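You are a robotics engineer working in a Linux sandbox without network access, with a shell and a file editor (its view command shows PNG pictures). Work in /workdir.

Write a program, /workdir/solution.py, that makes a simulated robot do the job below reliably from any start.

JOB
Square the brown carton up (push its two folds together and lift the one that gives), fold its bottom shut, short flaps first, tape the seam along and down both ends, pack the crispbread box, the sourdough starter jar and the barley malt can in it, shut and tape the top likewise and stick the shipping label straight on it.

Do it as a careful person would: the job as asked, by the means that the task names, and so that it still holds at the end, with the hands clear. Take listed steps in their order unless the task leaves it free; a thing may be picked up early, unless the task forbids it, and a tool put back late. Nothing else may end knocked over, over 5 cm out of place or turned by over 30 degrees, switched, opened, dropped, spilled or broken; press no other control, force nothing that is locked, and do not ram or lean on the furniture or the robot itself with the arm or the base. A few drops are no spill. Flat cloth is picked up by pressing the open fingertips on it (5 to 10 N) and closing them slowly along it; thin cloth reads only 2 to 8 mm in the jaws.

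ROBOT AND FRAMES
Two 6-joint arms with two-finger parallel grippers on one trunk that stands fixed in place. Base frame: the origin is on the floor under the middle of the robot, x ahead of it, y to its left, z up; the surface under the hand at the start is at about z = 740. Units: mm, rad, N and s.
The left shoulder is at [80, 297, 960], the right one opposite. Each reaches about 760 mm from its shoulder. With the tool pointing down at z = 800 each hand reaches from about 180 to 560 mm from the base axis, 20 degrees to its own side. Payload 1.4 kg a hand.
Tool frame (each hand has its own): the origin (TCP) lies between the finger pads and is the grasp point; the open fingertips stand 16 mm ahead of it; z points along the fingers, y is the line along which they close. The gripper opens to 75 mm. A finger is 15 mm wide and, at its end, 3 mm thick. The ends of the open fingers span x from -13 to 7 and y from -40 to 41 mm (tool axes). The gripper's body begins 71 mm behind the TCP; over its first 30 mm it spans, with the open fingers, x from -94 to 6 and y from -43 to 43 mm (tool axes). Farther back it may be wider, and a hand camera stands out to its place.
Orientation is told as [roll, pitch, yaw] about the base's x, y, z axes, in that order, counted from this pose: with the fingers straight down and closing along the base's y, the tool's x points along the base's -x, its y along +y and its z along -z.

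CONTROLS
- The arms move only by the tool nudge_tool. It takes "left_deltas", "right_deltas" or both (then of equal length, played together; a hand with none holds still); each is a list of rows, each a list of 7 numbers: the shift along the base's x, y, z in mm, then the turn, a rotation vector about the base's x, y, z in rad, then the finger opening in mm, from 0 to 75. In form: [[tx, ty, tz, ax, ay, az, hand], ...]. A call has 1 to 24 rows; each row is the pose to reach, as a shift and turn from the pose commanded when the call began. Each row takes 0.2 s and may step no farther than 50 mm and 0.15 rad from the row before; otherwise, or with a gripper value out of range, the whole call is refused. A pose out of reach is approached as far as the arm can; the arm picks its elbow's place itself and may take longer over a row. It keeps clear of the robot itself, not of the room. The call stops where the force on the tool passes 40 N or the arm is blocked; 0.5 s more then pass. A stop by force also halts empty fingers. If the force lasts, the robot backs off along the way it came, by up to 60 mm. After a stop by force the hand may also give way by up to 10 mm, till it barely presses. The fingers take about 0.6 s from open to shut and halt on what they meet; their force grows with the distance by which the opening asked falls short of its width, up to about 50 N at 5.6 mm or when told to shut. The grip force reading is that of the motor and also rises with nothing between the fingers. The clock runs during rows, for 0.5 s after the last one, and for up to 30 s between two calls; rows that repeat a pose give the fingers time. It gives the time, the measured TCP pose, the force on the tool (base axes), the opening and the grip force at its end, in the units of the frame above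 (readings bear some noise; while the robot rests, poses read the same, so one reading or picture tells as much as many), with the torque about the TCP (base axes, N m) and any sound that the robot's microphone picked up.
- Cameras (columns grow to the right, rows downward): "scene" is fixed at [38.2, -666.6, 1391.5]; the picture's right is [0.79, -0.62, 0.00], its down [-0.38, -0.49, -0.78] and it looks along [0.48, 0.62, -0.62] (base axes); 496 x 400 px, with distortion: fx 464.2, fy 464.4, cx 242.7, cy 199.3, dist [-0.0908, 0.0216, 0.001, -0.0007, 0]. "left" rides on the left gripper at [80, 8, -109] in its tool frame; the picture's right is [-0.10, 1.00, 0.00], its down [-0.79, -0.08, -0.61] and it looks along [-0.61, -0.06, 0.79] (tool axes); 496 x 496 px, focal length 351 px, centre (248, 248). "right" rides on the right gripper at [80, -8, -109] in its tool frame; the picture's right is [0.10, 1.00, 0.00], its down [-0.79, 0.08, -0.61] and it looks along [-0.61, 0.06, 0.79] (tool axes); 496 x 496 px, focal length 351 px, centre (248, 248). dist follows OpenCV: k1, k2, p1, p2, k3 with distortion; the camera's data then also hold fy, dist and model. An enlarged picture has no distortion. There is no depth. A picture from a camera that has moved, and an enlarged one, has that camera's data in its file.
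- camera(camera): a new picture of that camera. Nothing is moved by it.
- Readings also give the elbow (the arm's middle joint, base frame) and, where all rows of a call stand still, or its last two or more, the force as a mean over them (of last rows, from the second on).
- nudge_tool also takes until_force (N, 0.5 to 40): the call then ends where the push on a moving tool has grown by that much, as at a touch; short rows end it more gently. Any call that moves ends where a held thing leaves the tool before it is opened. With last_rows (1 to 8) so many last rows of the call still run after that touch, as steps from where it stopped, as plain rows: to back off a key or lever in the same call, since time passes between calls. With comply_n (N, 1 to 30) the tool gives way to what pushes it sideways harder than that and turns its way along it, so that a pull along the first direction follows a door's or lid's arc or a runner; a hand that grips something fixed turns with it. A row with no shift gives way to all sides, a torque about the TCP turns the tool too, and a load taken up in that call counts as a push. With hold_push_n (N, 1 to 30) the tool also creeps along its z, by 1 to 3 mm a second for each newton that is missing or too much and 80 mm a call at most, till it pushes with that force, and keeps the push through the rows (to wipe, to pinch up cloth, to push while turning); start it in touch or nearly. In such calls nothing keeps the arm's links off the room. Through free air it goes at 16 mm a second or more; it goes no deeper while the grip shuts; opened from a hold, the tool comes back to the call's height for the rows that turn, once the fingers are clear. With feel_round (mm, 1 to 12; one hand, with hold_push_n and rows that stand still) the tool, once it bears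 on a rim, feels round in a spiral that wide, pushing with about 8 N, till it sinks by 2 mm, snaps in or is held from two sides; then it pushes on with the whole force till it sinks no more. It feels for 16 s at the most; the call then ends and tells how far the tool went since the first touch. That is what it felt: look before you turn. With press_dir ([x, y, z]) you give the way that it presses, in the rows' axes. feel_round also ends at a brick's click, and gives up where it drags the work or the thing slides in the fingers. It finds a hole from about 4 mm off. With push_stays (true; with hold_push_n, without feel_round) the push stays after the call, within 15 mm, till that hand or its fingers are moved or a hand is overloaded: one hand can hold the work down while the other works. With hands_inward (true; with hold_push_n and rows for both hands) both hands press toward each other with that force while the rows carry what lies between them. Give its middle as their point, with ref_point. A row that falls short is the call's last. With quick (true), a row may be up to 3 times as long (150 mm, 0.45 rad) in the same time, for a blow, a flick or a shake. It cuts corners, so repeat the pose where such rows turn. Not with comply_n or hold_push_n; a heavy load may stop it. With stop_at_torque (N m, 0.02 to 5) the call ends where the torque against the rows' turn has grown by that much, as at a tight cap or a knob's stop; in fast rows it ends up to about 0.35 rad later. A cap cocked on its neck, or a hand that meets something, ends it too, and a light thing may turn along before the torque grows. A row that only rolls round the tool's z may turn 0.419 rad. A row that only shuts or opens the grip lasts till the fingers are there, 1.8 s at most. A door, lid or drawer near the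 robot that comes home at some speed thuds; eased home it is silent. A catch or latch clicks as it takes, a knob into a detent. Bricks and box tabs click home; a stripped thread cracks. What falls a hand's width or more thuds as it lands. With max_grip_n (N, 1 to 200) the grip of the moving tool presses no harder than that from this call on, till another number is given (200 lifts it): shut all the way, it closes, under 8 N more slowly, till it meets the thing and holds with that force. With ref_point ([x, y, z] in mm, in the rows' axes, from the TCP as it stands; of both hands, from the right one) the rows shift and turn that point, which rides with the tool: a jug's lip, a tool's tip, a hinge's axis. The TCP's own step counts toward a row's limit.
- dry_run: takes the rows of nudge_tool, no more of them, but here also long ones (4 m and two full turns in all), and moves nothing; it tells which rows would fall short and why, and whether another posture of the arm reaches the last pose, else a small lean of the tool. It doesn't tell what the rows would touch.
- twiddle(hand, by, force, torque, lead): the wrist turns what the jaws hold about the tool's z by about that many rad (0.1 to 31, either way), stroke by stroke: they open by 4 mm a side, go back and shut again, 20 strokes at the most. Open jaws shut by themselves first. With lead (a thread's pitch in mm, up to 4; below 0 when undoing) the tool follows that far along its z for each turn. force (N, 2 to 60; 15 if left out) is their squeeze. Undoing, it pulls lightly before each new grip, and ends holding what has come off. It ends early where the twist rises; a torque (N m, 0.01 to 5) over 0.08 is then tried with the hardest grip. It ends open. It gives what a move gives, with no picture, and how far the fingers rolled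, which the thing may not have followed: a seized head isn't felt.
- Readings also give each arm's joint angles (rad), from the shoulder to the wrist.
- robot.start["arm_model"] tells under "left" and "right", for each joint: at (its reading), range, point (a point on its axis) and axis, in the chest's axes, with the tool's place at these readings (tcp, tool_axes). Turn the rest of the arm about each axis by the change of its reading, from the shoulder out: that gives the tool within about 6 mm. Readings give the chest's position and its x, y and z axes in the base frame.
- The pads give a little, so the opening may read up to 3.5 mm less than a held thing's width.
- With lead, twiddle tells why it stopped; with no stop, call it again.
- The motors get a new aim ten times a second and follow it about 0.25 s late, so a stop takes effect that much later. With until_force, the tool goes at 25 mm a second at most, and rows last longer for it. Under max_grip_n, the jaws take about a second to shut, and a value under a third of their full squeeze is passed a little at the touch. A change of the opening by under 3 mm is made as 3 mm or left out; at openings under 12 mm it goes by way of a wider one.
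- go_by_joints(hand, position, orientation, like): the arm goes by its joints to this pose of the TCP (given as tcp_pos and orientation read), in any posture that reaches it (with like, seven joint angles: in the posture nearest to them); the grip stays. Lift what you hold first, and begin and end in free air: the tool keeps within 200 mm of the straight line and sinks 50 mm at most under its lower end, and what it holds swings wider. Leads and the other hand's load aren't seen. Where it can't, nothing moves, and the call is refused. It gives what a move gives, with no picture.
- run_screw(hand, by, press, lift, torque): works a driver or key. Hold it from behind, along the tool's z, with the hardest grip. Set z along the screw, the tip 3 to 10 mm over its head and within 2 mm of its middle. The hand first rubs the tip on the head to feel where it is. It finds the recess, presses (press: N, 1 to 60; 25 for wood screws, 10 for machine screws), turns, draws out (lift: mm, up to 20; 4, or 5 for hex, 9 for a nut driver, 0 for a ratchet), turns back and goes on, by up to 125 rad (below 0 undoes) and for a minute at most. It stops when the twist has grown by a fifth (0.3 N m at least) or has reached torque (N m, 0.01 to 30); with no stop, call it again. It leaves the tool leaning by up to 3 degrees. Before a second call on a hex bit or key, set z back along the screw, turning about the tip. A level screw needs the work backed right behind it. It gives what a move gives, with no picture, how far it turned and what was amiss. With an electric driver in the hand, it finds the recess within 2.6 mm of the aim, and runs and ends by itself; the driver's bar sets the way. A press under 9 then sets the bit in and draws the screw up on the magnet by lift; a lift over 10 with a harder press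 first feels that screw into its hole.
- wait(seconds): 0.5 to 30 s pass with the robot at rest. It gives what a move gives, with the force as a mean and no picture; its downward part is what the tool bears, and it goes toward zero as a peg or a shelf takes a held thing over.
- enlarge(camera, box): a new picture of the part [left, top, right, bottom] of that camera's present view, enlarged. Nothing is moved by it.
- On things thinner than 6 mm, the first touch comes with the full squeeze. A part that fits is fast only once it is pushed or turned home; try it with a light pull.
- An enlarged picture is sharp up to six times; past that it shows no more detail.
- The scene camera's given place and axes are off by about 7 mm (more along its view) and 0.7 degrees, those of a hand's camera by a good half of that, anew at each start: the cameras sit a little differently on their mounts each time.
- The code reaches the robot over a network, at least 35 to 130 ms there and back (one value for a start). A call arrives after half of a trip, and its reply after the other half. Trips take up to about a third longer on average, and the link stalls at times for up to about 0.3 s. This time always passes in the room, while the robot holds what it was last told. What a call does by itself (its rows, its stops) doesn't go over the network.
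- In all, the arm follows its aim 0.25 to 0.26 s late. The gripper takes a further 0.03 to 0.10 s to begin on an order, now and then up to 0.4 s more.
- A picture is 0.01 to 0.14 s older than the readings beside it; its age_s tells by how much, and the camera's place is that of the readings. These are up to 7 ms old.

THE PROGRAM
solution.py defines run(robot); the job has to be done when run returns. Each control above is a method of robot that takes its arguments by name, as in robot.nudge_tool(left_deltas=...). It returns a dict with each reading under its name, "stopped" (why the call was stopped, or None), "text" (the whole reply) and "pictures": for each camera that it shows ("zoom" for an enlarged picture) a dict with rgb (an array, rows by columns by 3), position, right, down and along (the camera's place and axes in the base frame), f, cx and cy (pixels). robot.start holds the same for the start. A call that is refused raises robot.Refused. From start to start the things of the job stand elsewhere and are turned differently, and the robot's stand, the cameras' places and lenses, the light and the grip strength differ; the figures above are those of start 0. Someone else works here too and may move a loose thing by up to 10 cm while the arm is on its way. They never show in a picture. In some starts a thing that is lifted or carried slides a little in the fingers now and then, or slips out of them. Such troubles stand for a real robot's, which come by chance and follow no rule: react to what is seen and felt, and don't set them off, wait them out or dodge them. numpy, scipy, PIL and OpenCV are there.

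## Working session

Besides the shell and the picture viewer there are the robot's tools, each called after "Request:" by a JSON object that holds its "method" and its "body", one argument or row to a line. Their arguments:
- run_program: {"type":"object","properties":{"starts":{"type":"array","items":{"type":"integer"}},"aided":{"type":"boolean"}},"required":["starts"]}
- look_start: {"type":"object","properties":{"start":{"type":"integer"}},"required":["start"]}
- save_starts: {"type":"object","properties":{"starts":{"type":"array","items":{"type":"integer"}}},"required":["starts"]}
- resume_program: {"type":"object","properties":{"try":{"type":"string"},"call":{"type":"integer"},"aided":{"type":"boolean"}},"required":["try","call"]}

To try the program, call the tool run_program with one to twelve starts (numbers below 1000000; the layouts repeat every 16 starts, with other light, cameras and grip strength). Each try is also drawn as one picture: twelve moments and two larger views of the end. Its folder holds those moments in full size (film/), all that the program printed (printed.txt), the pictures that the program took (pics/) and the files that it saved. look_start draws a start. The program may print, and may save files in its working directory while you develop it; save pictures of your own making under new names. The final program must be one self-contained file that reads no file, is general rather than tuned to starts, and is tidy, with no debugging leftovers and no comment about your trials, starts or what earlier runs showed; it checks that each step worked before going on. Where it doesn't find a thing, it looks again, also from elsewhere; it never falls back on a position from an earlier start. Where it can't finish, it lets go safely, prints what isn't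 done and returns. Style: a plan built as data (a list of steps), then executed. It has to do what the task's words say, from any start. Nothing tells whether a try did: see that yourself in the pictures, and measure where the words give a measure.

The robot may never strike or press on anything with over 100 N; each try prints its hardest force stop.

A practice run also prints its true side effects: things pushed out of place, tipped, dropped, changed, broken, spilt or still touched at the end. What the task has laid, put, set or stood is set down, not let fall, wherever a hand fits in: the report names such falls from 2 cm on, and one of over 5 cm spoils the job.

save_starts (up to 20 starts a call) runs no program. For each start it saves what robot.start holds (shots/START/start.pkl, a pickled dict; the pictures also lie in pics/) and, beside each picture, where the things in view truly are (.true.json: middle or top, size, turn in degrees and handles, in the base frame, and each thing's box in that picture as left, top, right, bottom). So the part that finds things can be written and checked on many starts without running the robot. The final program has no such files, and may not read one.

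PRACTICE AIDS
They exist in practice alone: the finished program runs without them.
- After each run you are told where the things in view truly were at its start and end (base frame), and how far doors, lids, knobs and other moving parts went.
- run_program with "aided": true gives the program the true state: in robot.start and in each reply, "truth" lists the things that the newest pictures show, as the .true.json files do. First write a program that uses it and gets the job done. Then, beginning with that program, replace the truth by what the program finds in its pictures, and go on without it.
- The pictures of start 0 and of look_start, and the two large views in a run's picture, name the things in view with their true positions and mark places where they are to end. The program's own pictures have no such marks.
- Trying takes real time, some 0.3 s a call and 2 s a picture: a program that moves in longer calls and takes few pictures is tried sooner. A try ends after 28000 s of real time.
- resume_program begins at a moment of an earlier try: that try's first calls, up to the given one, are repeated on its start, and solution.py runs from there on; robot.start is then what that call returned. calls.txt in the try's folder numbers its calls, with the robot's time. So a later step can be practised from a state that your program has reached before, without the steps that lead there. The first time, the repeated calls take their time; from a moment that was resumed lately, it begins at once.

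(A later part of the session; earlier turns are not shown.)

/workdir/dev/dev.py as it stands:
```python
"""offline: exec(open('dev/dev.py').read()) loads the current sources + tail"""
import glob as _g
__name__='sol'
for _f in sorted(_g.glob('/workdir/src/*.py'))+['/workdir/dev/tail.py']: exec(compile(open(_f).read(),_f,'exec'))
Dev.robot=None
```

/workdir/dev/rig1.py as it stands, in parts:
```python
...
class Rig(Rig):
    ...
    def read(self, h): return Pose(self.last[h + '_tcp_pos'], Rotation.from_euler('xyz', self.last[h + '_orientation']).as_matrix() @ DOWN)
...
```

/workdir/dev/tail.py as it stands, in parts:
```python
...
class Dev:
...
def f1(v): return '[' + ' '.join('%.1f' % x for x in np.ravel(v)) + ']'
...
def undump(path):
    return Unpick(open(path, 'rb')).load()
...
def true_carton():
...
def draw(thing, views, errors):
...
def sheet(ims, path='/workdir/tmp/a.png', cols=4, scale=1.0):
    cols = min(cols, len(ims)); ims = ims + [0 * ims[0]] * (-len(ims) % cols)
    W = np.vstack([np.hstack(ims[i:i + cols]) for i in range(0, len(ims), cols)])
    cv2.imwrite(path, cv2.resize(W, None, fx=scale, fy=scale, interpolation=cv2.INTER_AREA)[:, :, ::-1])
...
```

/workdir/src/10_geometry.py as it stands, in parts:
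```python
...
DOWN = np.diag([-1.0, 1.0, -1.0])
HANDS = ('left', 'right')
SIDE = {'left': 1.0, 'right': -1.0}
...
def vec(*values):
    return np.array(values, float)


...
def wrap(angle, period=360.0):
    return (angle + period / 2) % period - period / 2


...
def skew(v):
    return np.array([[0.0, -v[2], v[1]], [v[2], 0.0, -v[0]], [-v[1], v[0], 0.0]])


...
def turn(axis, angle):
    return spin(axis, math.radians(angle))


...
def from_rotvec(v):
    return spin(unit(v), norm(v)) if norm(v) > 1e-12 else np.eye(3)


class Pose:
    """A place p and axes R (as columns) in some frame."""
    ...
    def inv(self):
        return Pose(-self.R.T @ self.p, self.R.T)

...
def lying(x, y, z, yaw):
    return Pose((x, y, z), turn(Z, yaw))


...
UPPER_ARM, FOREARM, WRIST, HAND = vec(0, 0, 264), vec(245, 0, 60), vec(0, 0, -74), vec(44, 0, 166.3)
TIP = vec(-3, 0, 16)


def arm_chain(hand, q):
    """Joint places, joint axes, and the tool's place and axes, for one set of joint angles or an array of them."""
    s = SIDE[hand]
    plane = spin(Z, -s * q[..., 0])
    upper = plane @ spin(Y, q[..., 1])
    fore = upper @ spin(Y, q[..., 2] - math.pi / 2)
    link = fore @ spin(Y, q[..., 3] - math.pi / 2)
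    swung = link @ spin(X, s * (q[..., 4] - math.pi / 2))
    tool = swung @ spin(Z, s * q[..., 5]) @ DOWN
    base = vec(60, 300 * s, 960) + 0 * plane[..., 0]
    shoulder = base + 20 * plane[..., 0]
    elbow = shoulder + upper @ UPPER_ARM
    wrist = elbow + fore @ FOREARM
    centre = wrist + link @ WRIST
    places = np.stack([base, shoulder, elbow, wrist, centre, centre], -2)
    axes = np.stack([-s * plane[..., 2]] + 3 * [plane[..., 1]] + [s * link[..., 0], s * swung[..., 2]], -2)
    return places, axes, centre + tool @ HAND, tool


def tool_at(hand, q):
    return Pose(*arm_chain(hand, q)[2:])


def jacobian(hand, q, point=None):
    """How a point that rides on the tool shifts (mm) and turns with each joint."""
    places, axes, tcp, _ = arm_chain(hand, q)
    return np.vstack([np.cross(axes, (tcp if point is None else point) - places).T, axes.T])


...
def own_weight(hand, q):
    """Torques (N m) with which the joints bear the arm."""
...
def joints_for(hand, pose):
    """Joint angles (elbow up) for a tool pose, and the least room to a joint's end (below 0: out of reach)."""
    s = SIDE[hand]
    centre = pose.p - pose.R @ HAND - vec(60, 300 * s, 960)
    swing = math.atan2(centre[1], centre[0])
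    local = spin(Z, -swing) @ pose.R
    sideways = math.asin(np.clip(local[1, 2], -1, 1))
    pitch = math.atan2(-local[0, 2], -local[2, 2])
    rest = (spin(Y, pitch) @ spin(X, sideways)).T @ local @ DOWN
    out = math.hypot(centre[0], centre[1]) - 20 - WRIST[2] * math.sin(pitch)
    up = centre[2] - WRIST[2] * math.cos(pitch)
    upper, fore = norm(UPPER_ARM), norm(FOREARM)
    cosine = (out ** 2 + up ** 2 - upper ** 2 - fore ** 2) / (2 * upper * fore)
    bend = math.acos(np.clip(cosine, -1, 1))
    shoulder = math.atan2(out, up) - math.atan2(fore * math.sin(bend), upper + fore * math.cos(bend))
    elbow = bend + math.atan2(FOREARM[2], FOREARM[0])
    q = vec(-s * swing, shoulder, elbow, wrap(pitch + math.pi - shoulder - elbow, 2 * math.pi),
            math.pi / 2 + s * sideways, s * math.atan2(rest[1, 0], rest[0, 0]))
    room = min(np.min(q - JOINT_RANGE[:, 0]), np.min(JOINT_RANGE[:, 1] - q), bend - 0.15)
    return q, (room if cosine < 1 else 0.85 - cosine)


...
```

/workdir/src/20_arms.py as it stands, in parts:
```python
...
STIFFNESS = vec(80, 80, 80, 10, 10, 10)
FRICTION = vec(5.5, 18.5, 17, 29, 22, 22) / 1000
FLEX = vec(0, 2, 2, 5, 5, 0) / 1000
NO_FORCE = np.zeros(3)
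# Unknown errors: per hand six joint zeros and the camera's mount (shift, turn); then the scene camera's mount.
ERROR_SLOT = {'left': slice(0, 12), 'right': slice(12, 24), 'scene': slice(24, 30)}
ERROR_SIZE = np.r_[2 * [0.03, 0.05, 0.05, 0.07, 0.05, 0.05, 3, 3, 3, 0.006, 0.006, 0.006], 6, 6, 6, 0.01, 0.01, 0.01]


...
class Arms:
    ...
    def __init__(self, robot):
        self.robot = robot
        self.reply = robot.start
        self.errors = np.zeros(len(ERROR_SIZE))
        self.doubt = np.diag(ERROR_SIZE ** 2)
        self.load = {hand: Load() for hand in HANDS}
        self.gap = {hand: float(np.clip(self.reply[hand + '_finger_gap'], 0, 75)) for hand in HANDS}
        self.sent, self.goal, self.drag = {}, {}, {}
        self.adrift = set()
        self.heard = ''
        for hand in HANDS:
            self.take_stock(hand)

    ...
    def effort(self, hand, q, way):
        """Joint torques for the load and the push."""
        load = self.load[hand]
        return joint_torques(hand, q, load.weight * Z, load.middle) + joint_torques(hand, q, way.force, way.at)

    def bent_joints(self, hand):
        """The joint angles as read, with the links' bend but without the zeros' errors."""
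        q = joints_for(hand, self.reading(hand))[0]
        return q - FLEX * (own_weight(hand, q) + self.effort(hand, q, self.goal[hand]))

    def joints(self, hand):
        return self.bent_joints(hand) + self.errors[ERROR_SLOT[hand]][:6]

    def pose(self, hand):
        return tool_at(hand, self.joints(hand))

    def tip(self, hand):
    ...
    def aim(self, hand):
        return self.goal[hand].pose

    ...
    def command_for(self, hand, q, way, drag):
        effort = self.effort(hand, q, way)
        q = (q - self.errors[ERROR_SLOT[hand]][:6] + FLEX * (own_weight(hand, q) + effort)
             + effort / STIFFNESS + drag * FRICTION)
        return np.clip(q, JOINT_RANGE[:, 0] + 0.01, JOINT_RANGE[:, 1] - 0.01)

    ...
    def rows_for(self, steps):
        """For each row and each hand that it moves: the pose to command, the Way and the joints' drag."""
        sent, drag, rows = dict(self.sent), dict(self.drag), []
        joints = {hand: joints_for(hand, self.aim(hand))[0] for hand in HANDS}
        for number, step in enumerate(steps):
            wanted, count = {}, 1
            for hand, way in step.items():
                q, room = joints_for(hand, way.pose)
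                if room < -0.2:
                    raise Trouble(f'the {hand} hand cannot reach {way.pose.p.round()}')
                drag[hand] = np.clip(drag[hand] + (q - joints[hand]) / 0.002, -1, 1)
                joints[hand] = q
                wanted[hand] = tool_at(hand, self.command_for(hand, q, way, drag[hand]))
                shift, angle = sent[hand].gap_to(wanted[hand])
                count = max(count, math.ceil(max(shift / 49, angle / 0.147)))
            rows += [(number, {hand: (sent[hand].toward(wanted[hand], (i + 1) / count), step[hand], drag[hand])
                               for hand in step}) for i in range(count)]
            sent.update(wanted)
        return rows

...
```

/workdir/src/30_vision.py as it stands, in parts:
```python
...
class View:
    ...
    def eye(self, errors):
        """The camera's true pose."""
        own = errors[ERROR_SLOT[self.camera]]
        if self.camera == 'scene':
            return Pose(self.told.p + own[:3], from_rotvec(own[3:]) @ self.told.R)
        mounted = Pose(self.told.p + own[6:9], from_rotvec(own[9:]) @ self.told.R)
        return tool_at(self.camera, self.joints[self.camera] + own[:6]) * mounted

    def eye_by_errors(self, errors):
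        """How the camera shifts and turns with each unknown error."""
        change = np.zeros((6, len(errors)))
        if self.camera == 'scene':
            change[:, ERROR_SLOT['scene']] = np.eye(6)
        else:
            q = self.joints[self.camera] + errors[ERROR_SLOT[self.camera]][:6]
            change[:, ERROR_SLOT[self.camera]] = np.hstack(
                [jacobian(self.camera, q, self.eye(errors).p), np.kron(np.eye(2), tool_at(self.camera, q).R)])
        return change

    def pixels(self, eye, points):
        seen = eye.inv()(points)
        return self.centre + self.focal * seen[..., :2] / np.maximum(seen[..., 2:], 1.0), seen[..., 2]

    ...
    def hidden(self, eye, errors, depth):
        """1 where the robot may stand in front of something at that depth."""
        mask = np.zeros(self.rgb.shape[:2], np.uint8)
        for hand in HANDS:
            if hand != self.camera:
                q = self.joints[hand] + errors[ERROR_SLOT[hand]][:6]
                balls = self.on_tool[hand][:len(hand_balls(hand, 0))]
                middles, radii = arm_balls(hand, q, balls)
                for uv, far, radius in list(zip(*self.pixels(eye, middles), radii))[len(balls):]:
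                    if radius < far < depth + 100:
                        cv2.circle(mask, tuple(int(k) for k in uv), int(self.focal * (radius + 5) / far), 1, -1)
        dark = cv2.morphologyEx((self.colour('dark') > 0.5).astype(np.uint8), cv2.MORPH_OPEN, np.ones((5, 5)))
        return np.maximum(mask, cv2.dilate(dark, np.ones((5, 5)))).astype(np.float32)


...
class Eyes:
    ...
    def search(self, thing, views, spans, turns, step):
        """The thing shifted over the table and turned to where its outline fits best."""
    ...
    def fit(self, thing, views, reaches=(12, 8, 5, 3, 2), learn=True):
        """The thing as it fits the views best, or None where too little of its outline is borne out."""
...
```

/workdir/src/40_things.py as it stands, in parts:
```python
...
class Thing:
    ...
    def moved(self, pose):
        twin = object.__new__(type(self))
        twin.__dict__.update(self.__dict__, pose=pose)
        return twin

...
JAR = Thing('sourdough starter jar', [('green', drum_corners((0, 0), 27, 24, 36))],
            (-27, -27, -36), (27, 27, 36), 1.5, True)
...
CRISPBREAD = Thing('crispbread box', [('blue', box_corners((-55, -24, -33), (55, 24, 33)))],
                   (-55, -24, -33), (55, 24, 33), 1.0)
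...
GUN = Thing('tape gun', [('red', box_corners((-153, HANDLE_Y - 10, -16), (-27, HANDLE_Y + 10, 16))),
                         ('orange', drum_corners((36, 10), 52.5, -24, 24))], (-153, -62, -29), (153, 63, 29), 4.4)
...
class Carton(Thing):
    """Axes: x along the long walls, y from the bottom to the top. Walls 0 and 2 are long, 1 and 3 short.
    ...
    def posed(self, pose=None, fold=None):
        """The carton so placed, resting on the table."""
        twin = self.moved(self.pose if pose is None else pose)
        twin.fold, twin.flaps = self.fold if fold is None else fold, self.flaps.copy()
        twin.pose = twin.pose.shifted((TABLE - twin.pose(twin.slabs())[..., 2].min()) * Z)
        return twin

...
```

```bash
cd /workdir; cat dev/cal2.py dev/cal4.py dev/cal5.py; ls runs; ls tmp
```

```text
import sys; sys.path.insert(0,'/workdir/dev')
from rig0 import *
from scipy.optimize import least_squares
D=pickle.load(open('tmp/cal.pkl','rb'))
def tau(h,q):
    def V(q):
        sh,el,wr,ce,T=arm_frames(h,q)
        return 9.81e-3*(1.47*(sh[2]+el[2])/2+0.98*(el[2]+wr[2])/2+0.47*wr[2]+0.40*ce[2]+0.37*T((-44,0,-130))[2]+0.5*T((-35,0,-80))[2])
    return np.array([-(V(q+e*1e-4)-V(q-e*1e-4))/2e-4 for e in np.eye(6)])
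for run in D:
  for h in HANDS:
    S=[d for d in D[run] if d['h']==h and d['e']<0.4 and d['k']>90]
    T=np.array([tau(h,d['q']) for d in S]); G=np.array([np.clip((d['qc']-d['q'])/np.array([6,18,17,27,21,22])*1e3,-1,1) for d in S])
    cam=cam_in_tool(h)
    def res(x,mode):
        r=[]
        for d,t,g in zip(S,T,G):
            dq=x[:6].copy()
            if 'f' in mode: dq+=x[12:18]*t
            if 'm' in mode: dq+=x[18:24]*g
            if 's' in mode: dq+=x[24:30]*np.tanh(t/0.03)*[0,1,0,1,1,1]
            Tt=arm_frames(h,d['q']+dq/1000)[-1]; T0=arm_frames(h,d['q'])[-1]
            C=Tt*T0.inv()*Pose(*d['C0'])*Pose(x[6:9],from_rotvec(x[9:12]/1000)); Ct=Pose(*d['C'])
            r+=[*(C.p-Ct.p),*(rotvec(C.R@Ct.R.T)*300)]
        return np.r_[r,x[:6]/50,x[6:9]/4,x[9:12]/8,x[12:]/100]
    for mode in ('','f','fm','fs','fms'):
        r=least_squares(res,np.zeros(30),args=(mode,),loss='soft_l1'); e=r.fun[:len(S)*6].reshape(-1,6); x=r.x
        print(run,h,mode,len(S),'rms %.2f %.2f'%(e[:,:3].std(),e[:,3:].std()))
        if mode in('fms',):
            np.set_printoptions(precision=1)
            print('   off',x[:6],'cam',x[6:12],'\n   flex',x[12:18],'mot',x[18:24],'sgn',x[24:30])
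# per-view true camera poses (carton truth known) -> tmp/cal4.pkl
exec(open('dev/dev.py').read())
import json
from types import SimpleNamespace as NS
D={}
def one(eyes,v,c):
    a=eyes.arms; a.doubt=np.diag((1e-4*ERROR_SIZE)**2); v.shake=vec(20,20,20,.06,.06,.06); c=c.moved(c.pose); c.spread=vec(1e-3,1e-3,1e-3,1e-3)
    keep={}
    def tr(frame,ev,arg):
        if ev=='return' and frame.f_code.co_name=='fit': keep.update(frame.f_locals)
    sys.setprofile(tr); r=eyes.fit(c,[v],(14,10,7,5,3,2,2,1.5),learn=False); sys.setprofile(None)
    if r is None or r.match<0.85: return
    e=v.eye(a.errors); x=keep['x'][-6:]
    return dict(h=v.camera,q=v.joints[v.camera],told=v.told,eye=Pose(e.p+x[:3],from_rotvec(x[3:])@e.R),cov=keep['doubt'][-6:,-6:],drag=getattr(v,'drag',np.zeros(6)))
for s in (4,10,12,6):
    arms,eyes,V,T=undump(f'runs/037_start{s}/views.pkl'); Dev.truth=T; Dev.seen=set(T); V=V[:15]
    P=true_carton()[0]; c=Carton().posed(lying(*P.p,P.yaw)); c.spread=vec(.01,.01,.01,.01)
    eyes.fit(c,V,(35,25,18,12,8,5,3,2,2)); err=arms.errors.copy()
    if s==4: e4=err; A4=(arms,eyes,c)
    prev={}
    for v in V:
        if v.camera in prev: v.drag=np.clip((v.joints[v.camera]-prev[v.camera])/0.03,-1,1)
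        prev[v.camera]=v.joints.get(v.camera)
    D[s]=[d for d in (one(eyes,v,c) for v in V if v.camera!='scene') if d]; print(s,len(D[s]))
for s,cx in ((4,445),(9,495)):
    run=f'runs/006_start{s}'; log={l['n']:l for l in pickle.load(open(run+'/state.pkl','rb'))}
    ns=[int(l.split()[0]) for l in open(run+'/calls.txt') if 'camera' in l][1:]
    fs=[f for f in sorted(glob.glob(run+'/pics/*.png')) if 'scene' not in f and '000' not in f]
    st=pickle.load(open(f'shots/{s}/start.pkl','rb')); arms=Arms(NS(start=st)); eyes=Eyes(arms); V=[]; prev={}
    for f,n in zip(fs,ns):
        p=json.load(open(f[:-4]+'.json')); p['rgb']=cv2.imread(f)[:,:,::-1]; arms.reply=log[n]['last']; h='left' if 'left' in f else 'right'
        v=View(arms,h,p,eyes.whites); V.append(v)
        qc=joints_for(h,Pose(*log[n]['cmd'][h]))[0]; v.drag=np.clip((qc-joints_for(h,arms.reading(h))[0])/FRICTION,-1,1)
    c=Carton().posed(lying(cx,0,0,-90)); c.spread=vec(.01,.01,.01,.01); eyes.fit(c,V,(35,25,18,12,8,5,3,2))
    D[s]=D.get(s,[])+[d for d in (one(eyes,v,c) for v in V) if d]; print(s,len(D[s]))
dump(D,'tmp/cal4.pkl')
exec(open('dev/dev.py').read())
D=undump('tmp/cal4.pkl')
def rows(d):
    h,q=d['h'],d['q']; T=tool_at(h,q); E=T*d['told']; J=jacobian(h,q,E.p); pl=arm_chain(h,q)[0]; g=own_weight(h,q)
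    sh=lambda v:np.r_[v,0,0,0]; rot=lambda a,p:np.r_[np.cross(a,E.p-p),a]
    per={'zero':(J,ERROR_SIZE[:6]),'mount':(np.kron(np.eye(2),T.R),ERROR_SIZE[6:12]),
     'base':(np.column_stack([sh(X),sh(Y),sh(Z)]),[10,2.5,3]),'twist':(np.column_stack([rot(unit(pl[i+1]-pl[i]),pl[i]) for i in (1,2,3)]),[.01]*3),'rad':(np.column_stack([sh(unit(pl[1]-pl[0])),sh(np.cross(Z,unit(pl[1]-pl[0])))]),[4,4]),'tilt':(np.column_stack([rot(X,pl[0]),rot(Y,pl[0])]),[.01]*2),
     'len':(np.column_stack([sh(unit(pl[i+1]-pl[i])) for i in (1,2,3)]),[2]*3),'gear':(J*(q-vec(0,.3,1.3,1,1.57,0)),[.01]*6),
     'pflex':(J*g,[.002,.002,.002,.01,.01,.01]),'pback':(J*d['drag'],[.005]*6),'cyc':(np.c_[J*np.sin(2*q),J*np.cos(2*q)],[.004]*12)}
    shared={'flex':(J*g,[.002,.002,.002,.02,.02,.02]),'back':(J*d['drag'],[.005]*6),'sag':(np.column_stack([rot(Y,pl[0]),SIDE[h]*rot(X,pl[0]),sh(Z)]),[.02,.02,3]),'bend':(np.column_stack([rot(np.cross(Z,unit(pl[1]-pl[0])),pl[0])*g[1],rot(Y,pl[0])*g[1]*unit(pl[1]-pl[0])[0]]),[.003,.003]),'gsign':(J*np.tanh(g/.05),[.005]*6)}
    return per,shared
def resid(d,x):
    h=d['h']; t=d['told']; E=tool_at(h,d['q']+x[:6])*Pose(t.p+x[6:9],from_rotvec(x[9:12])@t.R); return np.r_[d['eye'].p-E.p,rotvec(d['eye'].R@E.R.T)]
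groups=[[d for d in D[s] if d['h']==h] for s in D for h in HANDS]
def solve(pk,sk,noise=1.0,verbose=False):
    X0=[np.zeros(12) for g in groups]
    for it in range(3):
        p,s=rows(groups[0][0]); ps=np.concatenate([p[k][1] for k in ['zero','mount']+pk]); ss=np.concatenate([s[k][1] for k in sk]+[[]]); n=len(ps)*len(groups)+len(ss)
        A=[];b=[];ld=0
        for gi,g in enumerate(groups):
            for d in g:
                p,s=rows(dict(d,q=d['q']+X0[gi][:6])); M=np.zeros((6,n)); B=np.hstack([p[k][0] for k in ['zero','mount']+pk]); M[:,gi*len(ps):(gi+1)*len(ps)]=B
                if sk: M[:,n-len(ss):]=np.hstack([s[k][0] for k in sk])
                r=resid(d,X0[gi])+B[:,:12]@X0[gi]; C=d['cov']+np.diag((noise*vec(1,1,1,.003,.003,.003))**2); L=np.linalg.inv(np.linalg.cholesky(C)); A.append(L@M); b.append(L@r); ld+=np.log(np.linalg.det(C))
        A=np.vstack(A); b=np.concatenate(b); sg=np.r_[np.tile(ps,len(groups)),ss]; H=A.T@A+np.diag(sg**-2.); x=np.linalg.solve(H,A.T@b)
        X0=[x[gi*len(ps):gi*len(ps)+12] for gi in range(len(groups))]
    chi=((b-A@x)**2).sum()+((x/sg)**2).sum(); ev=chi+ld+np.linalg.slogdet(H*sg*sg[:,None])[1]
    print(pk,sk,noise,'chi %.0f/%d  -2logZ %.0f'%(chi,len(b),ev), f1(x[n-len(ss):]*1000) if sk else '')
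    if verbose:
        for gi in range(len(groups)): print(f1(x[gi*len(ps):(gi+1)*len(ps)]*np.where(ps<.5,1000,1)))
    return ev
if sys.argv[-1]=='scan':
    for nz in (1,.5): solve([],[],nz)
    for k in ('base','tilt','len','gear','pflex','pback','cyc'): solve([k],[],.5)
    for k in ('flex','back','gsign'): solve([],[k],.5)
002_start13
003_start4
004_start13
004_start6
005_start4
006_start4
006_start9
007_start8
008_start4
009_start4
010_start4
011_start4
012_start4
013_start4
014_start4
015_start4
016_start4
017_start4
018_start4
019_start4
020_start4
021_start4
022_start4
023_start4
024_start4
025_start4
026_start4
027_start4
028_start4
029_start4
030_start4
031_start4
032_start4
033_start4
034_start4
035_start4
036_start4
037_start10
037_start12
037_start4
037_start6
006_start4.png
006_start9.png
a.png
all_scene.png
b.png
cal.pkl
cal4.pkl
lay.png
mock
ov.py
r1.py
s0.png
t.py
t2.py
top.py
```

```bash
cd /workdir; python3 - <<'E'
import re
s=open('src/20_arms.py').read()
s=s.replace('''FLEX = vec(0, 2, 2, 5, 5, 0) / 1000
NO_FORCE = np.zeros(3)
# Unknown errors: per hand six joint zeros and the camera's mount (shift, turn); then the scene camera's mount.
ERROR_SLOT = {'left': slice(0, 12), 'right': slice(12, 24), 'scene': slice(24, 30)}
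ERROR_SIZE = np.r_[2 * [0.03, 0.05, 0.05, 0.07, 0.05, 0.05, 3, 3, 3, 0.006, 0.006, 0.006], 6, 6, 6, 0.01, 0.01, 0.01]
''','''FLEX = vec(0, 0.8, 0.6, 5, 9, 9) / 1000
PLAY = vec(3, 0.8, 0.6, 2.1, 3, 2.5) / 1000
NO_FORCE = np.zeros(3)
# Unknown errors. For each arm: six joint zeros, its foot's shift and turn, its camera's shift and turn.
ERROR_SLOT = {'left': slice(0, 18), 'right': slice(18, 36), 'scene': slice(36, 42)}
ERROR_SIZE = np.r_[2 * [0.015, 0.015, 0.015, 0.05, 0.035, 0.04, 2, 2, 2, 0.004, 0.004, 0.001,
                        3, 3, 3, 0.006, 0.006, 0.006], 5, 5, 5, 0.008, 0.008, 0.008]


def first_errors():
    """The errors to start from and their covariance; the joint zeros cancel at the middle of the work space."""
    errors, mixing = np.zeros(len(ERROR_SIZE)), np.eye(len(ERROR_SIZE))
    for hand in HANDS:
        at = ERROR_SLOT[hand].start
        errors[at + 8], errors[at + 10] = -3.0, -0.015
        middle = joints_for(hand, Pose((375, 250 * SIDE[hand], 900), DOWN))[0]
        mixing[at + 6:at + 9, at:at + 6] = -jacobian(hand, middle)[:3]
    return errors, mixing @ np.diag(ERROR_SIZE ** 2) @ mixing.T


def displaced(pose, error):
    return Pose(pose.p + error[:3], from_rotvec(error[3:]) @ pose.R)


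def footing(hand, errors):
    """How the whole arm is displaced."""
    return displaced(Pose(FOOT[hand]), errors[ERROR_SLOT[hand]][6:12]) * Pose(-FOOT[hand])


def true_tool(hand, q, errors):
    return footing(hand, errors) * tool_at(hand, q + errors[ERROR_SLOT[hand]][:6])
''')
s=s.replace('''        self.errors = np.zeros(len(ERROR_SIZE))
        self.doubt = np.diag(ERROR_SIZE ** 2)
''','''        self.errors, self.doubt = first_errors()
''')
s=s.replace('''        return q - FLEX * (own_weight(hand, q) + self.effort(hand, q, self.goal[hand]))

    def joints(self, hand):
        return self.bent_joints(hand) + self.errors[ERROR_SLOT[hand]][:6]

    def pose(self, hand):
        return tool_at(hand, self.joints(hand))
''','''        return q - FLEX * (own_weight(hand, q) + self.effort(hand, q, self.goal[hand])) - PLAY * self.drag[hand]

    def pose(self, hand):
        return true_tool(hand, self.bent_joints(hand), self.errors)

    def joints(self, hand, pose):
        return joints_for(hand, footing(hand, self.errors).inv() * pose)
''')
s=s.replace("+ effort / STIFFNESS + drag * FRICTION)","+ effort / STIFFNESS + drag * (FRICTION + PLAY))")
s=s.replace("joints = {hand: joints_for(hand, self.aim(hand))[0] for hand in HANDS}\n        for number","joints = {hand: self.joints(hand, self.aim(hand))[0] for hand in HANDS}\n        for number")
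s=s.replace("q, room = joints_for(hand, way.pose)\n                if room < -0.2","q, room = self.joints(hand, way.pose)\n                if room < -0.2")
open('src/20_arms.py','w').write(s)
s=open('src/10_geometry.py').read()
s=s.replace("TIP = vec(-3, 0, 16)\n","FOOT = {hand: vec(60, 300 * SIDE[hand], 960) for hand in HANDS}\nTIP = vec(-3, 0, 16)\n")
s=s.replace("base = vec(60, 300 * s, 960) + 0 * plane","base = FOOT[hand] + 0 * plane").replace("pose.R @ HAND - vec(60, 300 * s, 960)","pose.R @ HAND - FOOT[hand]")
open('src/10_geometry.py','w').write(s)
s=open('src/30_vision.py').read()
s=s.replace('''            return Pose(self.told.p + own[:3], from_rotvec(own[3:]) @ self.told.R)
        mounted = Pose(self.told.p + own[6:9], from_rotvec(own[9:]) @ self.told.R)
        return tool_at(self.camera, self.joints[self.camera] + own[:6]) * mounted
''','''            return displaced(self.told, own)
        return true_tool(self.camera, self.joints[self.camera], errors) * displaced(self.told, own[12:])
''')
s=s.replace('''            change[:, ERROR_SLOT[self.camera]] = np.hstack(
                [jacobian(self.camera, q, self.eye(errors).p), np.kron(np.eye(2), tool_at(self.camera, q).R)])
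''','''            place, by_foot = footing(self.camera, errors).inv()(self.eye(errors).p), np.eye(6)
            by_foot[:3, 3:] = -skew(place - FOOT[self.camera])
            change[:, ERROR_SLOT[self.camera]] = np.hstack(
                [jacobian(self.camera, q, place), by_foot, np.kron(np.eye(2), tool_at(self.camera, q).R)])
''')
s=s.replace('''                for uv, far, radius in list(zip(*self.pixels(eye, middles), radii))[len(balls):]:''','''                middles = footing(hand, errors)(middles)
                for uv, far, radius in list(zip(*self.pixels(eye, middles), radii))[len(balls):]:''')
open('src/30_vision.py','w').write(s)
E
cat tmp/t2.py; cat tmp/t.py
```

```text
import sys; sys.path.insert(0,'dev')
from rig1 import *
# cone motion about y: hand axis at 'side' from the x-z plane, roll r about tool z
def R(h,pitch,side,roll): return down(0,pitch,-SIDE[h]*side)@turn(Z,math.radians(roll)*SIDE[h])
for side in (40,55,70):
 for roll in (0,90,-90):
  for cx,cz in ((400,880),(450,880),(450,830)):
    ok=[p for p in range(-120,121,5) if min(joints_for(h,tip((cx,SIDE[h]*113,cz),R(h,p,side,roll)))[1] for h in HANDS)>0.08]
    print(side,roll,cx,cz,(ok[0],ok[-1],len(ok)) if ok else None, 'cam dir',R('left',0,side,roll)[:,0].round(1))
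src=open('dev/cal5.py').read().replace("    return ev\n","    return ev,x,len(ps),np.linalg.inv(H)\n")
exec(src)
ev,x,n,C=solve(['base','tilt'],['back','flex','sag'],.4)
keys=[(s,h) for s in D for h in HANDS]
for gi,(s,h) in enumerate(keys):
    st=pickle.load(open(f'shots/{s}/start.pkl','rb')); q=np.delete(st[h+'_joint angles'],2); e=x[gi*n:(gi+1)*n]
    q1=joints_for(h,Pose((350,200*SIDE[h],950),DOWN))[0]; q2=joints_for(h,Pose((400,300*SIDE[h],850),DOWN))[0]
    print(s,h[0],'base',f1(e[12:15]),'+-',f1(np.sqrt(np.diag(C))[gi*n+12:gi*n+15]),*[f1(-(tool_at(h,k+e[:6]).p-tool_at(h,k).p)) for k in (q,q1,q2)],'q1',q[0])
```

```bash
cd /workdir; cat > dev/v1.py <<'E'
exec(open('dev/dev.py').read())
def load37(s):
    arms,eyes,V,T=undump(f'runs/037_start{s}/views.pkl'); Dev.truth=T; Dev.seen=set(T); prev={}
    arms.errors,arms.doubt=first_errors()
    for v in V:
        for h in HANDS:
            q=v.joints[h]; g=own_weight(h,q); q=q+vec(0,2,2,5,5,0)/1000*g-FLEX*g
            if h==v.camera:
                if h in prev: q=q-PLAY*np.clip((q-prev[h])/0.03,-1,1)
                prev[h]=q
            v.joints[h]=q
        if v.camera!='scene': v.shake=vec(.6,.6,.6,.002,.002,.002)
    return arms,eyes,V,T
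if sys.argv[-1]=='go':
  for s in (4,10,12,6):
    arms,eyes,V,T=load37(s); P=true_carton()[0]; t=time.time()
    c=Carton().posed(lying(480,0,0,0)); c=eyes.search(c,V[2:5],(160,240),np.arange(-180,0,6),12)
    c.spread=vec(30,30,10,.01); c=eyes.fit(c,V[:15],(35,25,18,12,8,5,3,2,2))
    print(s,'carton',f1(c.pose.p-P.p),'%.1f'%wrap(c.pose.yaw-P.yaw,180),'match %.2f'%c.match,f1(c.doubt),'t %.1f'%(time.time()-t))
    for th in (JAR,CRISPBREAD,GUN):
        tr=T[[k for k in T if th.name in k and 'goal' not in k][0]]; tp=vec(*tr['centre'])
        a=th.moved(lying(tp[0]+5,tp[1]-5,th.pose.p[2],tr.get('yaw',0)+3)); a=eyes.fit(a,V)
        print('   ',th.name,None if a is None else (f1(a.pose.p-tp),'%.1f'%wrap(a.pose.yaw-tr.get('yaw',0)),'%.2f'%a.match,f1(a.doubt)))
    c=eyes.fit(c,V[:15],(3,2)); print(s,'carton',f1(c.pose.p-P.p),'%.1f'%wrap(c.pose.yaw-P.yaw,180))
    print(f1(arms.errors*np.where(ERROR_SIZE<.5,1000,1)))
E
python3 dev/v1.py go
```

```text
4 carton [-0.4 -0.6 -0.5] -0.2 match 0.97 [1.6 1.6 0.3 0.0] t 4.4
    sourdough starter jar ('[-2.4 -0.1 0.0]', '3.0', '0.69', '[2.0 1.7 0.0]')
    crispbread box ('[1.1 0.1 0.0]', '-0.1', '0.89', '[2.4 1.6 0.4]')
    tape gun ('[1.3 -3.3 0.0]', '-0.2', '0.74', '[2.1 1.9 0.3]')
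4 carton [0.1 -0.4 -0.5] -0.1
[-12.1 8.8 2.0 22.9 -33.8 62.8 7.4 2.4 0.1 0.9 -17.7 -0.0 5.5 -1.0 -1.8 7.0 -6.9 -1.3 -6.4 3.0 -9.9 -56.4 -16.7 -24.9 -16.2 -1.1 -1.2 1.1 -11.2 0.0 -1.2 1.2 3.1 2.9 -1.2 -0.7 -3.7 2.2 6.3 -2.3 3.7 7.5]
10 carton [-4.9 3.7 -0.5] 0.5 match 0.85 [1.9 1.8 0.3 0.0] t 3.8
    sourdough starter jar ('[-6.0 4.2 0.0]', '3.0', '0.78', '[1.7 1.6 0.0]')
    crispbread box ('[-4.7 -2.3 0.0]', '-0.4', '0.64', '[2.3 1.7 0.5]')
    tape gun ('[-2.8 2.6 0.0]', '-0.7', '0.56', '[2.0 2.2 0.3]')
10 carton [-5.4 1.2 -0.5] 0.3
[-15.6 26.3 -28.1 43.0 -4.8 4.2 2.9 -10.6 1.1 -6.9 -7.5 -0.4 3.0 -1.1 -4.3 7.6 5.2 -1.8 1.6 21.6 -3.1 67.4 4.7 34.7 15.3 5.3 4.0 1.3 -6.1 0.4 2.2 -2.4 -9.7 -3.3 -4.1 3.6 5.2 11.4 4.8 -15.0 -5.0 -8.3]
12 carton [1.0 0.7 -0.5] 0.1 match 0.93 [1.6 1.6 0.3 0.0] t 3.1
    sourdough starter jar ('[-1.6 -0.1 0.0]', '3.0', '0.74', '[1.9 1.6 0.0]')
    crispbread box ('[1.3 0.8 0.0]', '0.5', '0.75', '[2.2 1.7 0.5]')
    tape gun ('[3.9 -0.5 0.0]', '-0.5', '0.67', '[2.0 1.8 0.3]')
12 carton [1.4 0.9 -0.5] 0.1
[-6.8 1.5 0.7 35.5 -19.0 -4.3 8.7 -0.5 -2.9 1.7 -15.4 0.0 2.0 -0.1 -2.8 3.2 4.1 0.1 -6.2 -11.1 2.5 72.8 -25.1 -30.4 18.1 1.9 -10.5 -1.0 -15.8 -0.0 2.0 1.2 -0.9 -2.0 -7.6 -1.2 -2.1 -2.0 13.3 0.6 -4.7 0.8]
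6 carton [-2.1 -0.7 -0.5] -0.6 match 0.86 [1.7 1.6 0.3 0.0] t 2.6
    sourdough starter jar ('[-3.9 -0.5 0.0]', '3.0', '0.65', '[2.2 1.6 0.0]')
    crispbread box ('[0.7 0.5 0.0]', '-0.7', '0.75', '[1.7 1.6 0.4]')Traceback (most recent call last):
  File "/workdir/dev/v1.py", line 21, in <module>
    tr=T[[k for k in T if th.name in k and 'goal' not in k][0]]; tp=vec(*tr['centre'])
         ~~~~~~~~~~~~~~~~~~~~~~~~~~~~~~~~~~~~~~~~~~~~~~~~~~^^^
IndexError: list index out of range
```

```bash
cd /workdir; cat > tmp/t.py <<'E'
exec(open('dev/v1.py').read())
arms,eyes,V,T=load37(10); P=true_carton()[0]
c=Carton().posed(lying(*P.p,P.yaw)); c=eyes.fit(c,V[:15],(35,25,18,12,8,5,3,2,2))
sheet(draw(c,V[2:14],arms.errors),cols=4,scale=.85)
E
rm -f tmp/a.png; python3 tmp/t.py
```

```text
(no output)
```

View /workdir/tmp/a.png

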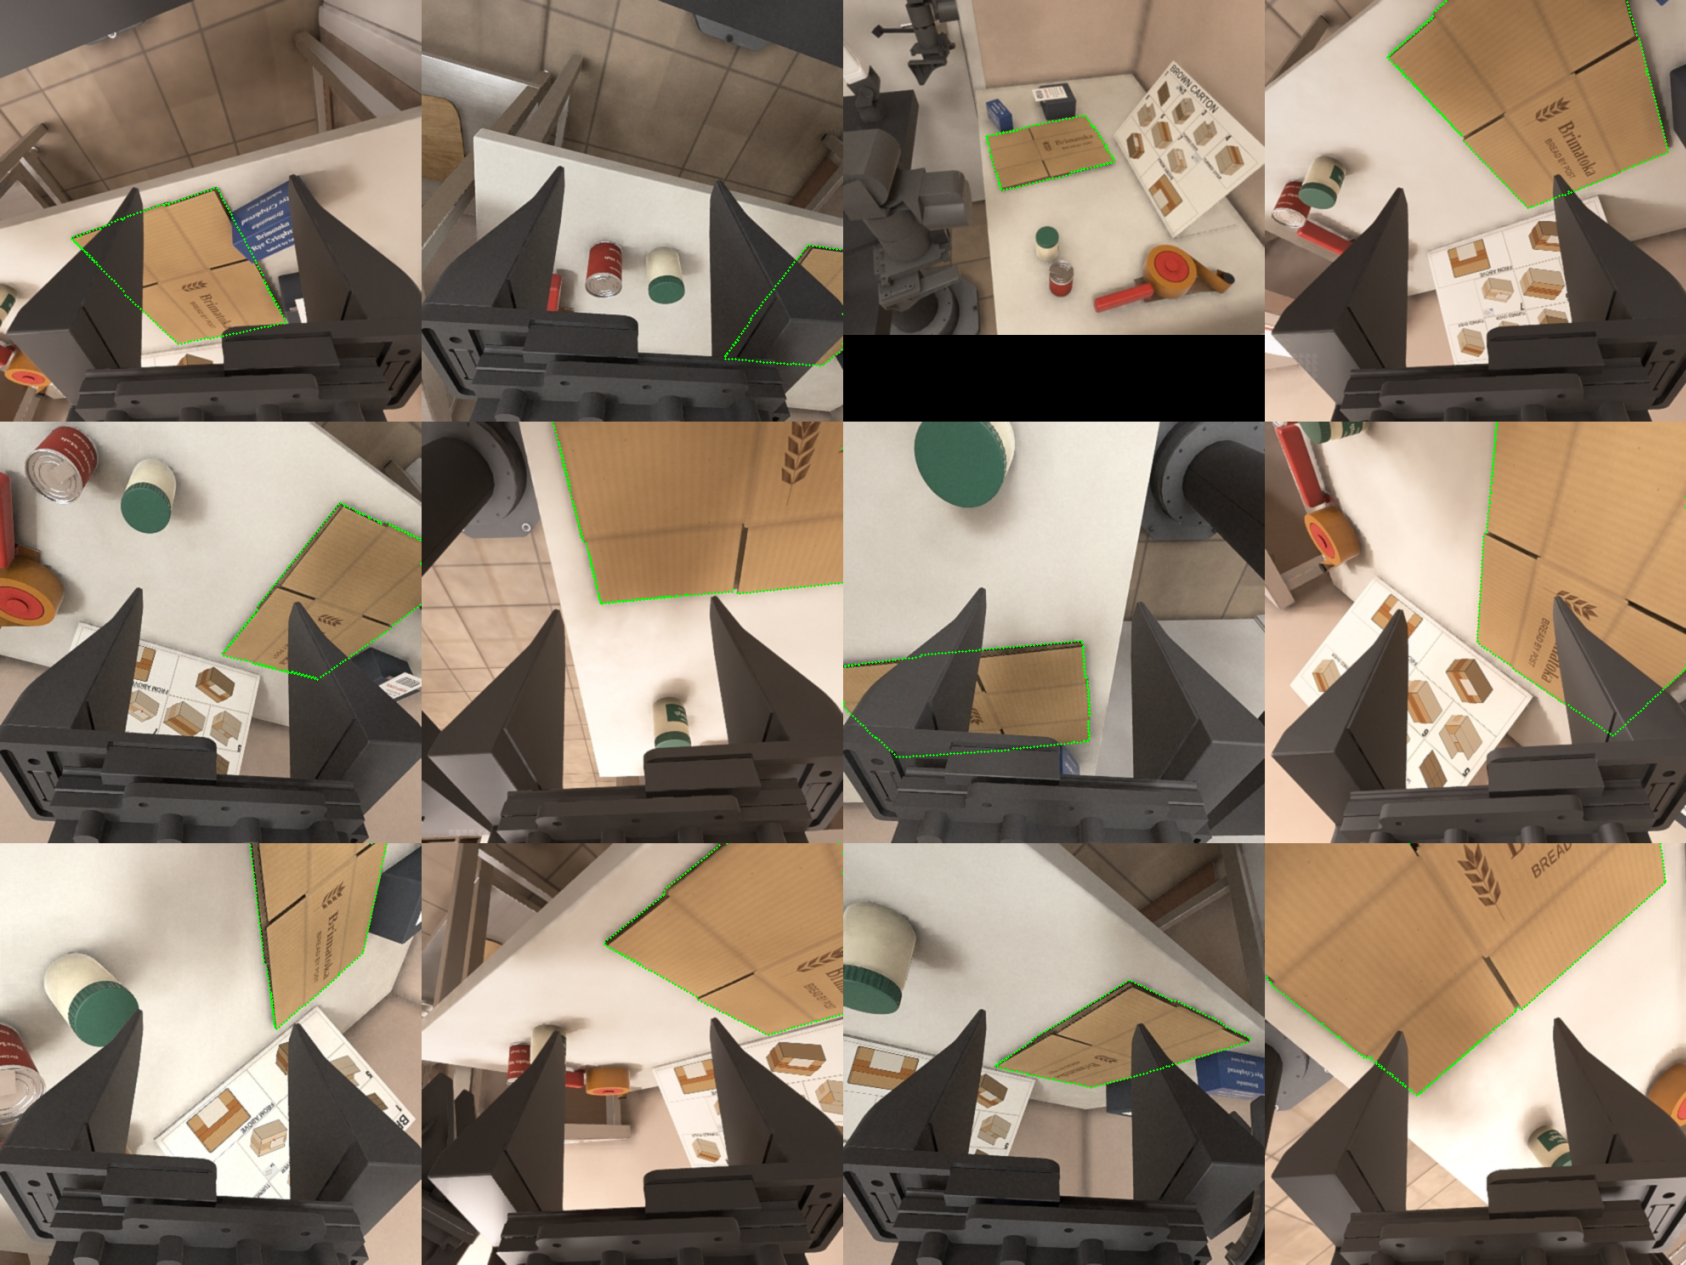

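```bash
cd /workdir; for r in 022 025 027; do echo "=== $r"; cat runs/${r}_start4/solution.py | cut -c1-260; done
```

```text
=== 022
import sys; sys.path.insert(0,'/workdir/dev')
from rig1 import *
def run(robot):
    quiet(); g=Rig(robot,4); t0=time.time()
    RL=down(0,20,-25); RR=down(0,8,30); G=40; be=math.radians(60)
    LO=vec(-3,-G/2,16); UP=vec(-3,G/2,16)
    def lo(p): return Pose(vec(*p)-RR@LO,RR)
    def hook(th,yB=-29):
        t=math.radians(th); b=(G*math.cos(be)-3.5*(1+math.cos(t)))/math.sin(t)
        a=min(G/math.sin(be)-3,G*math.sin(be)+b*math.cos(t)-3.5*math.sin(t))
        return Pose(vec(450,yB-146.5*math.cos(t)+a,743.5+146.5*math.sin(t)+3.5)-RR@UP,RR)
    g.move(left=jpath('left',g.cmd['left'],tip((430,205,900),RL)),right=jpath('right',g.cmd['right'],lo((450,-200,900))),gap={'left':0,'right':G})
    g.move(left=tip((440,190,770),RL),right=lo((450,-200,770)),step=25)
    g.move(left=tip((440,190,742),RL),right=lo((450,-200,747)),step=8); g.show()
    g.move(right=lo((450,-173,749)),step=4); g.show()
    g.move(push={'left':vec(0,-30,0),'right':vec(0,30,0.6)},hold=8); g.show(); g.box()
    g.move(right=lo((450,-173,770)),step=2); g.show(); g.box()
    if g.truth['left wall']['now']<5: return
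    for th,f,d in ((20,14,0),(30,8,1),(45,5,2),(60,4,3),(75,3,4),(88,3,5),(105,2,5),(115,2,4)):
        if th==105: g.move(left=tip((440,215,770),RL),push={'left':vec(0,0,0)},step=10); g.move(left=tip((420,260,900),RL)); g.box()
        g.move(right=hook(th),push={'left':vec(0,-f*(th<100),0),'right':vec(0,f,-d)},step=5); g.show(th); g.box()
        if th in (45,115): g.zoom('scene',(445,0,800),600)
    g.move(right=[hook(100),hook(90),hook(85).shifted(vec(0,-10,25))],push={'left':vec(0,0,0),'right':vec(0,0,0)},step=6); g.show(); g.box()
    g.zoom('scene',(445,0,800),600)
    print(time.time()-t0)
=== 025
import sys; sys.path.insert(0,'/workdir/dev')
from rig1 import *
def run(robot):
    quiet(); g=resume(robot,'024',23); t0=time.time()
    RL=down(0,20,-25); RR=down(0,8,30); G=40; be=math.radians(60); UP=vec(-3,G/2,16)
    g.move(left=tip((440,215,790),RL),right=g.cmd['right'].shifted(vec(0,-130,0))); g.move(left=tip((440,205,750),RL),step=10); g.move(left=tip((440,110,750),RL),step=8); fr(g)
    yA=g.truth['brown carton']['centre'][1]+110 if 'brown carton' in g.seen else 108; yB=yA-220; print(yA)
    def hook(th,dz=0,dy=0):
        t=math.radians(th); b=(G*math.cos(be)-3.5*(1+math.cos(t)))/math.sin(min(t,2))
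        a=max(20,min(G/math.sin(be)-3,G*math.sin(be)+b*math.cos(t)-3.5*math.sin(t)))
        return Pose(vec(446,yB-150*math.cos(t)+a+dy,743.5+150*math.sin(t)+3.5+dz)-RR@UP,RR)
    g.move(right=hook(68,40,-20)); g.move(right=[hook(68,4),hook(80),hook(90)],step=6,push={'right':vec(0,2,-3)}); fr(g)
    g.move(left=tip((420,260,900),RL))
    for top in (140,155,168):
        g.move(right=[hook(t) for t in range(100,top,10)]+[hook(top)],step=7,push={'right':vec(0,1,-4)}); g.show(top,['right']); fr(g)
        g.move(right=[hook(t,5) for t in range(top,95,-10)]+[hook(95,20)],step=9,push={'right':vec(0,0,0)}); g.box()
        g.move(right=[hook(85,30),hook(75,45)],step=7); fr(g,'free')
        if 'brown carton' in g.seen: yB=g.truth['brown carton']['centre'][1]-110
        a=g.truth['left wall']['now']
        if top<168: g.move(right=[hook(a,30,-10),hook(a,2),hook(max(a,90))],step=7,push={'right':vec(0,1,-3)})
    g.zoom('scene',(445,0,800),600)
    print(time.time()-t0)
=== 027
import sys; sys.path.insert(0,'/workdir/dev')
from rig1 import *
def run(robot):
    quiet(); g=resume(robot,'025',43); t0=time.time()
    a=vec(0.09,1,0); a=unit(a); c=vec(437.8,83.4,818.3)-35*np.cross(a,Z)
    def both(p,pitch,out,a=a,side=35): 
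        yaw=math.degrees(math.atan2(-a[0],a[1])); return {h:tip(p+a*SIDE[h]*(113.5+out),down(yaw,pitch,-SIDE[h]*side)) for h in HANDS}
    def path(L): return {h:[x[h] for x in L] for h in HANDS}
    g.move(**both(c+Z*130,40,25),gap={'right':0})
    g.move(**both(c+Z*3,40,20),step=20)
    g.move(**both(c,40,0),push={'left':-5*a,'right':5*a},step=4,hold=2)
    g.move(**path([both(vec(x,y,z),p,0,Y) for x,y,z,p in ((400,70,850,30),(380,40,890,15),(360,10,920,0),(345,0,930,-10))]),step=12,push={'left':-5*Y,'right':5*Y}); fr(g)
    e=vec(362,0,740)
    def arc(d): t=math.radians(d); return e-160*vec(math.cos(t),0,-math.sin(t))+78.5*vec(math.sin(t),0,math.cos(t))
    for d in (60,70,80,90):
        g.move(**both(arc(d),-10,0,Y),step=6,push={'left':-5*Y-1.5*Z,'right':5*Y-1.5*Z}); g.show(); fr(g)
    g.move(**both(arc(90),-10,25,Y),push={'left':vec(0,0,0),'right':vec(0,0,0)},step=5); F=fr(g); g.zoom('scene',(445,0,830),600)
    F=F or Pose((440,0,865))
    if robot.start.get('truth') is None: m=vec(440,0,865)
    else: m=F.p
    def fold(phi,r=45,side=35,pitch=15,out=4):
        t=math.radians(phi); p=vec(m[0]-20,m[1],912.5+r*math.cos(t)+out*math.sin(t)); return both(p,pitch,-3.5-r*math.sin(t)+out*math.cos(t),Y,side)
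    g.move(**fold(0,out=25)); g.show()
    for phi,s in ((15,35),(30,35),(60,35),(90,30)):
        g.move(**fold(phi,side=s),step=8); g.show(); fr(g)
    g.zoom('scene',(445,0,900),500)
    g.move(**path([fold(60),fold(30),fold(0)]),step=10); fr(g)
    g.move(**path([fold(30),fold(60),fold(90,side=30),fold(110,side=22),fold(130,side=15)]),step=10); g.show(); fr(g)
    g.move(**path([fold(110,side=22),fold(90,side=30),fold(60),fold(30),fold(0)]),step=10); fr(g)
    g.zoom('scene',(445,0,900),500)
    print(time.time()-t0)
```

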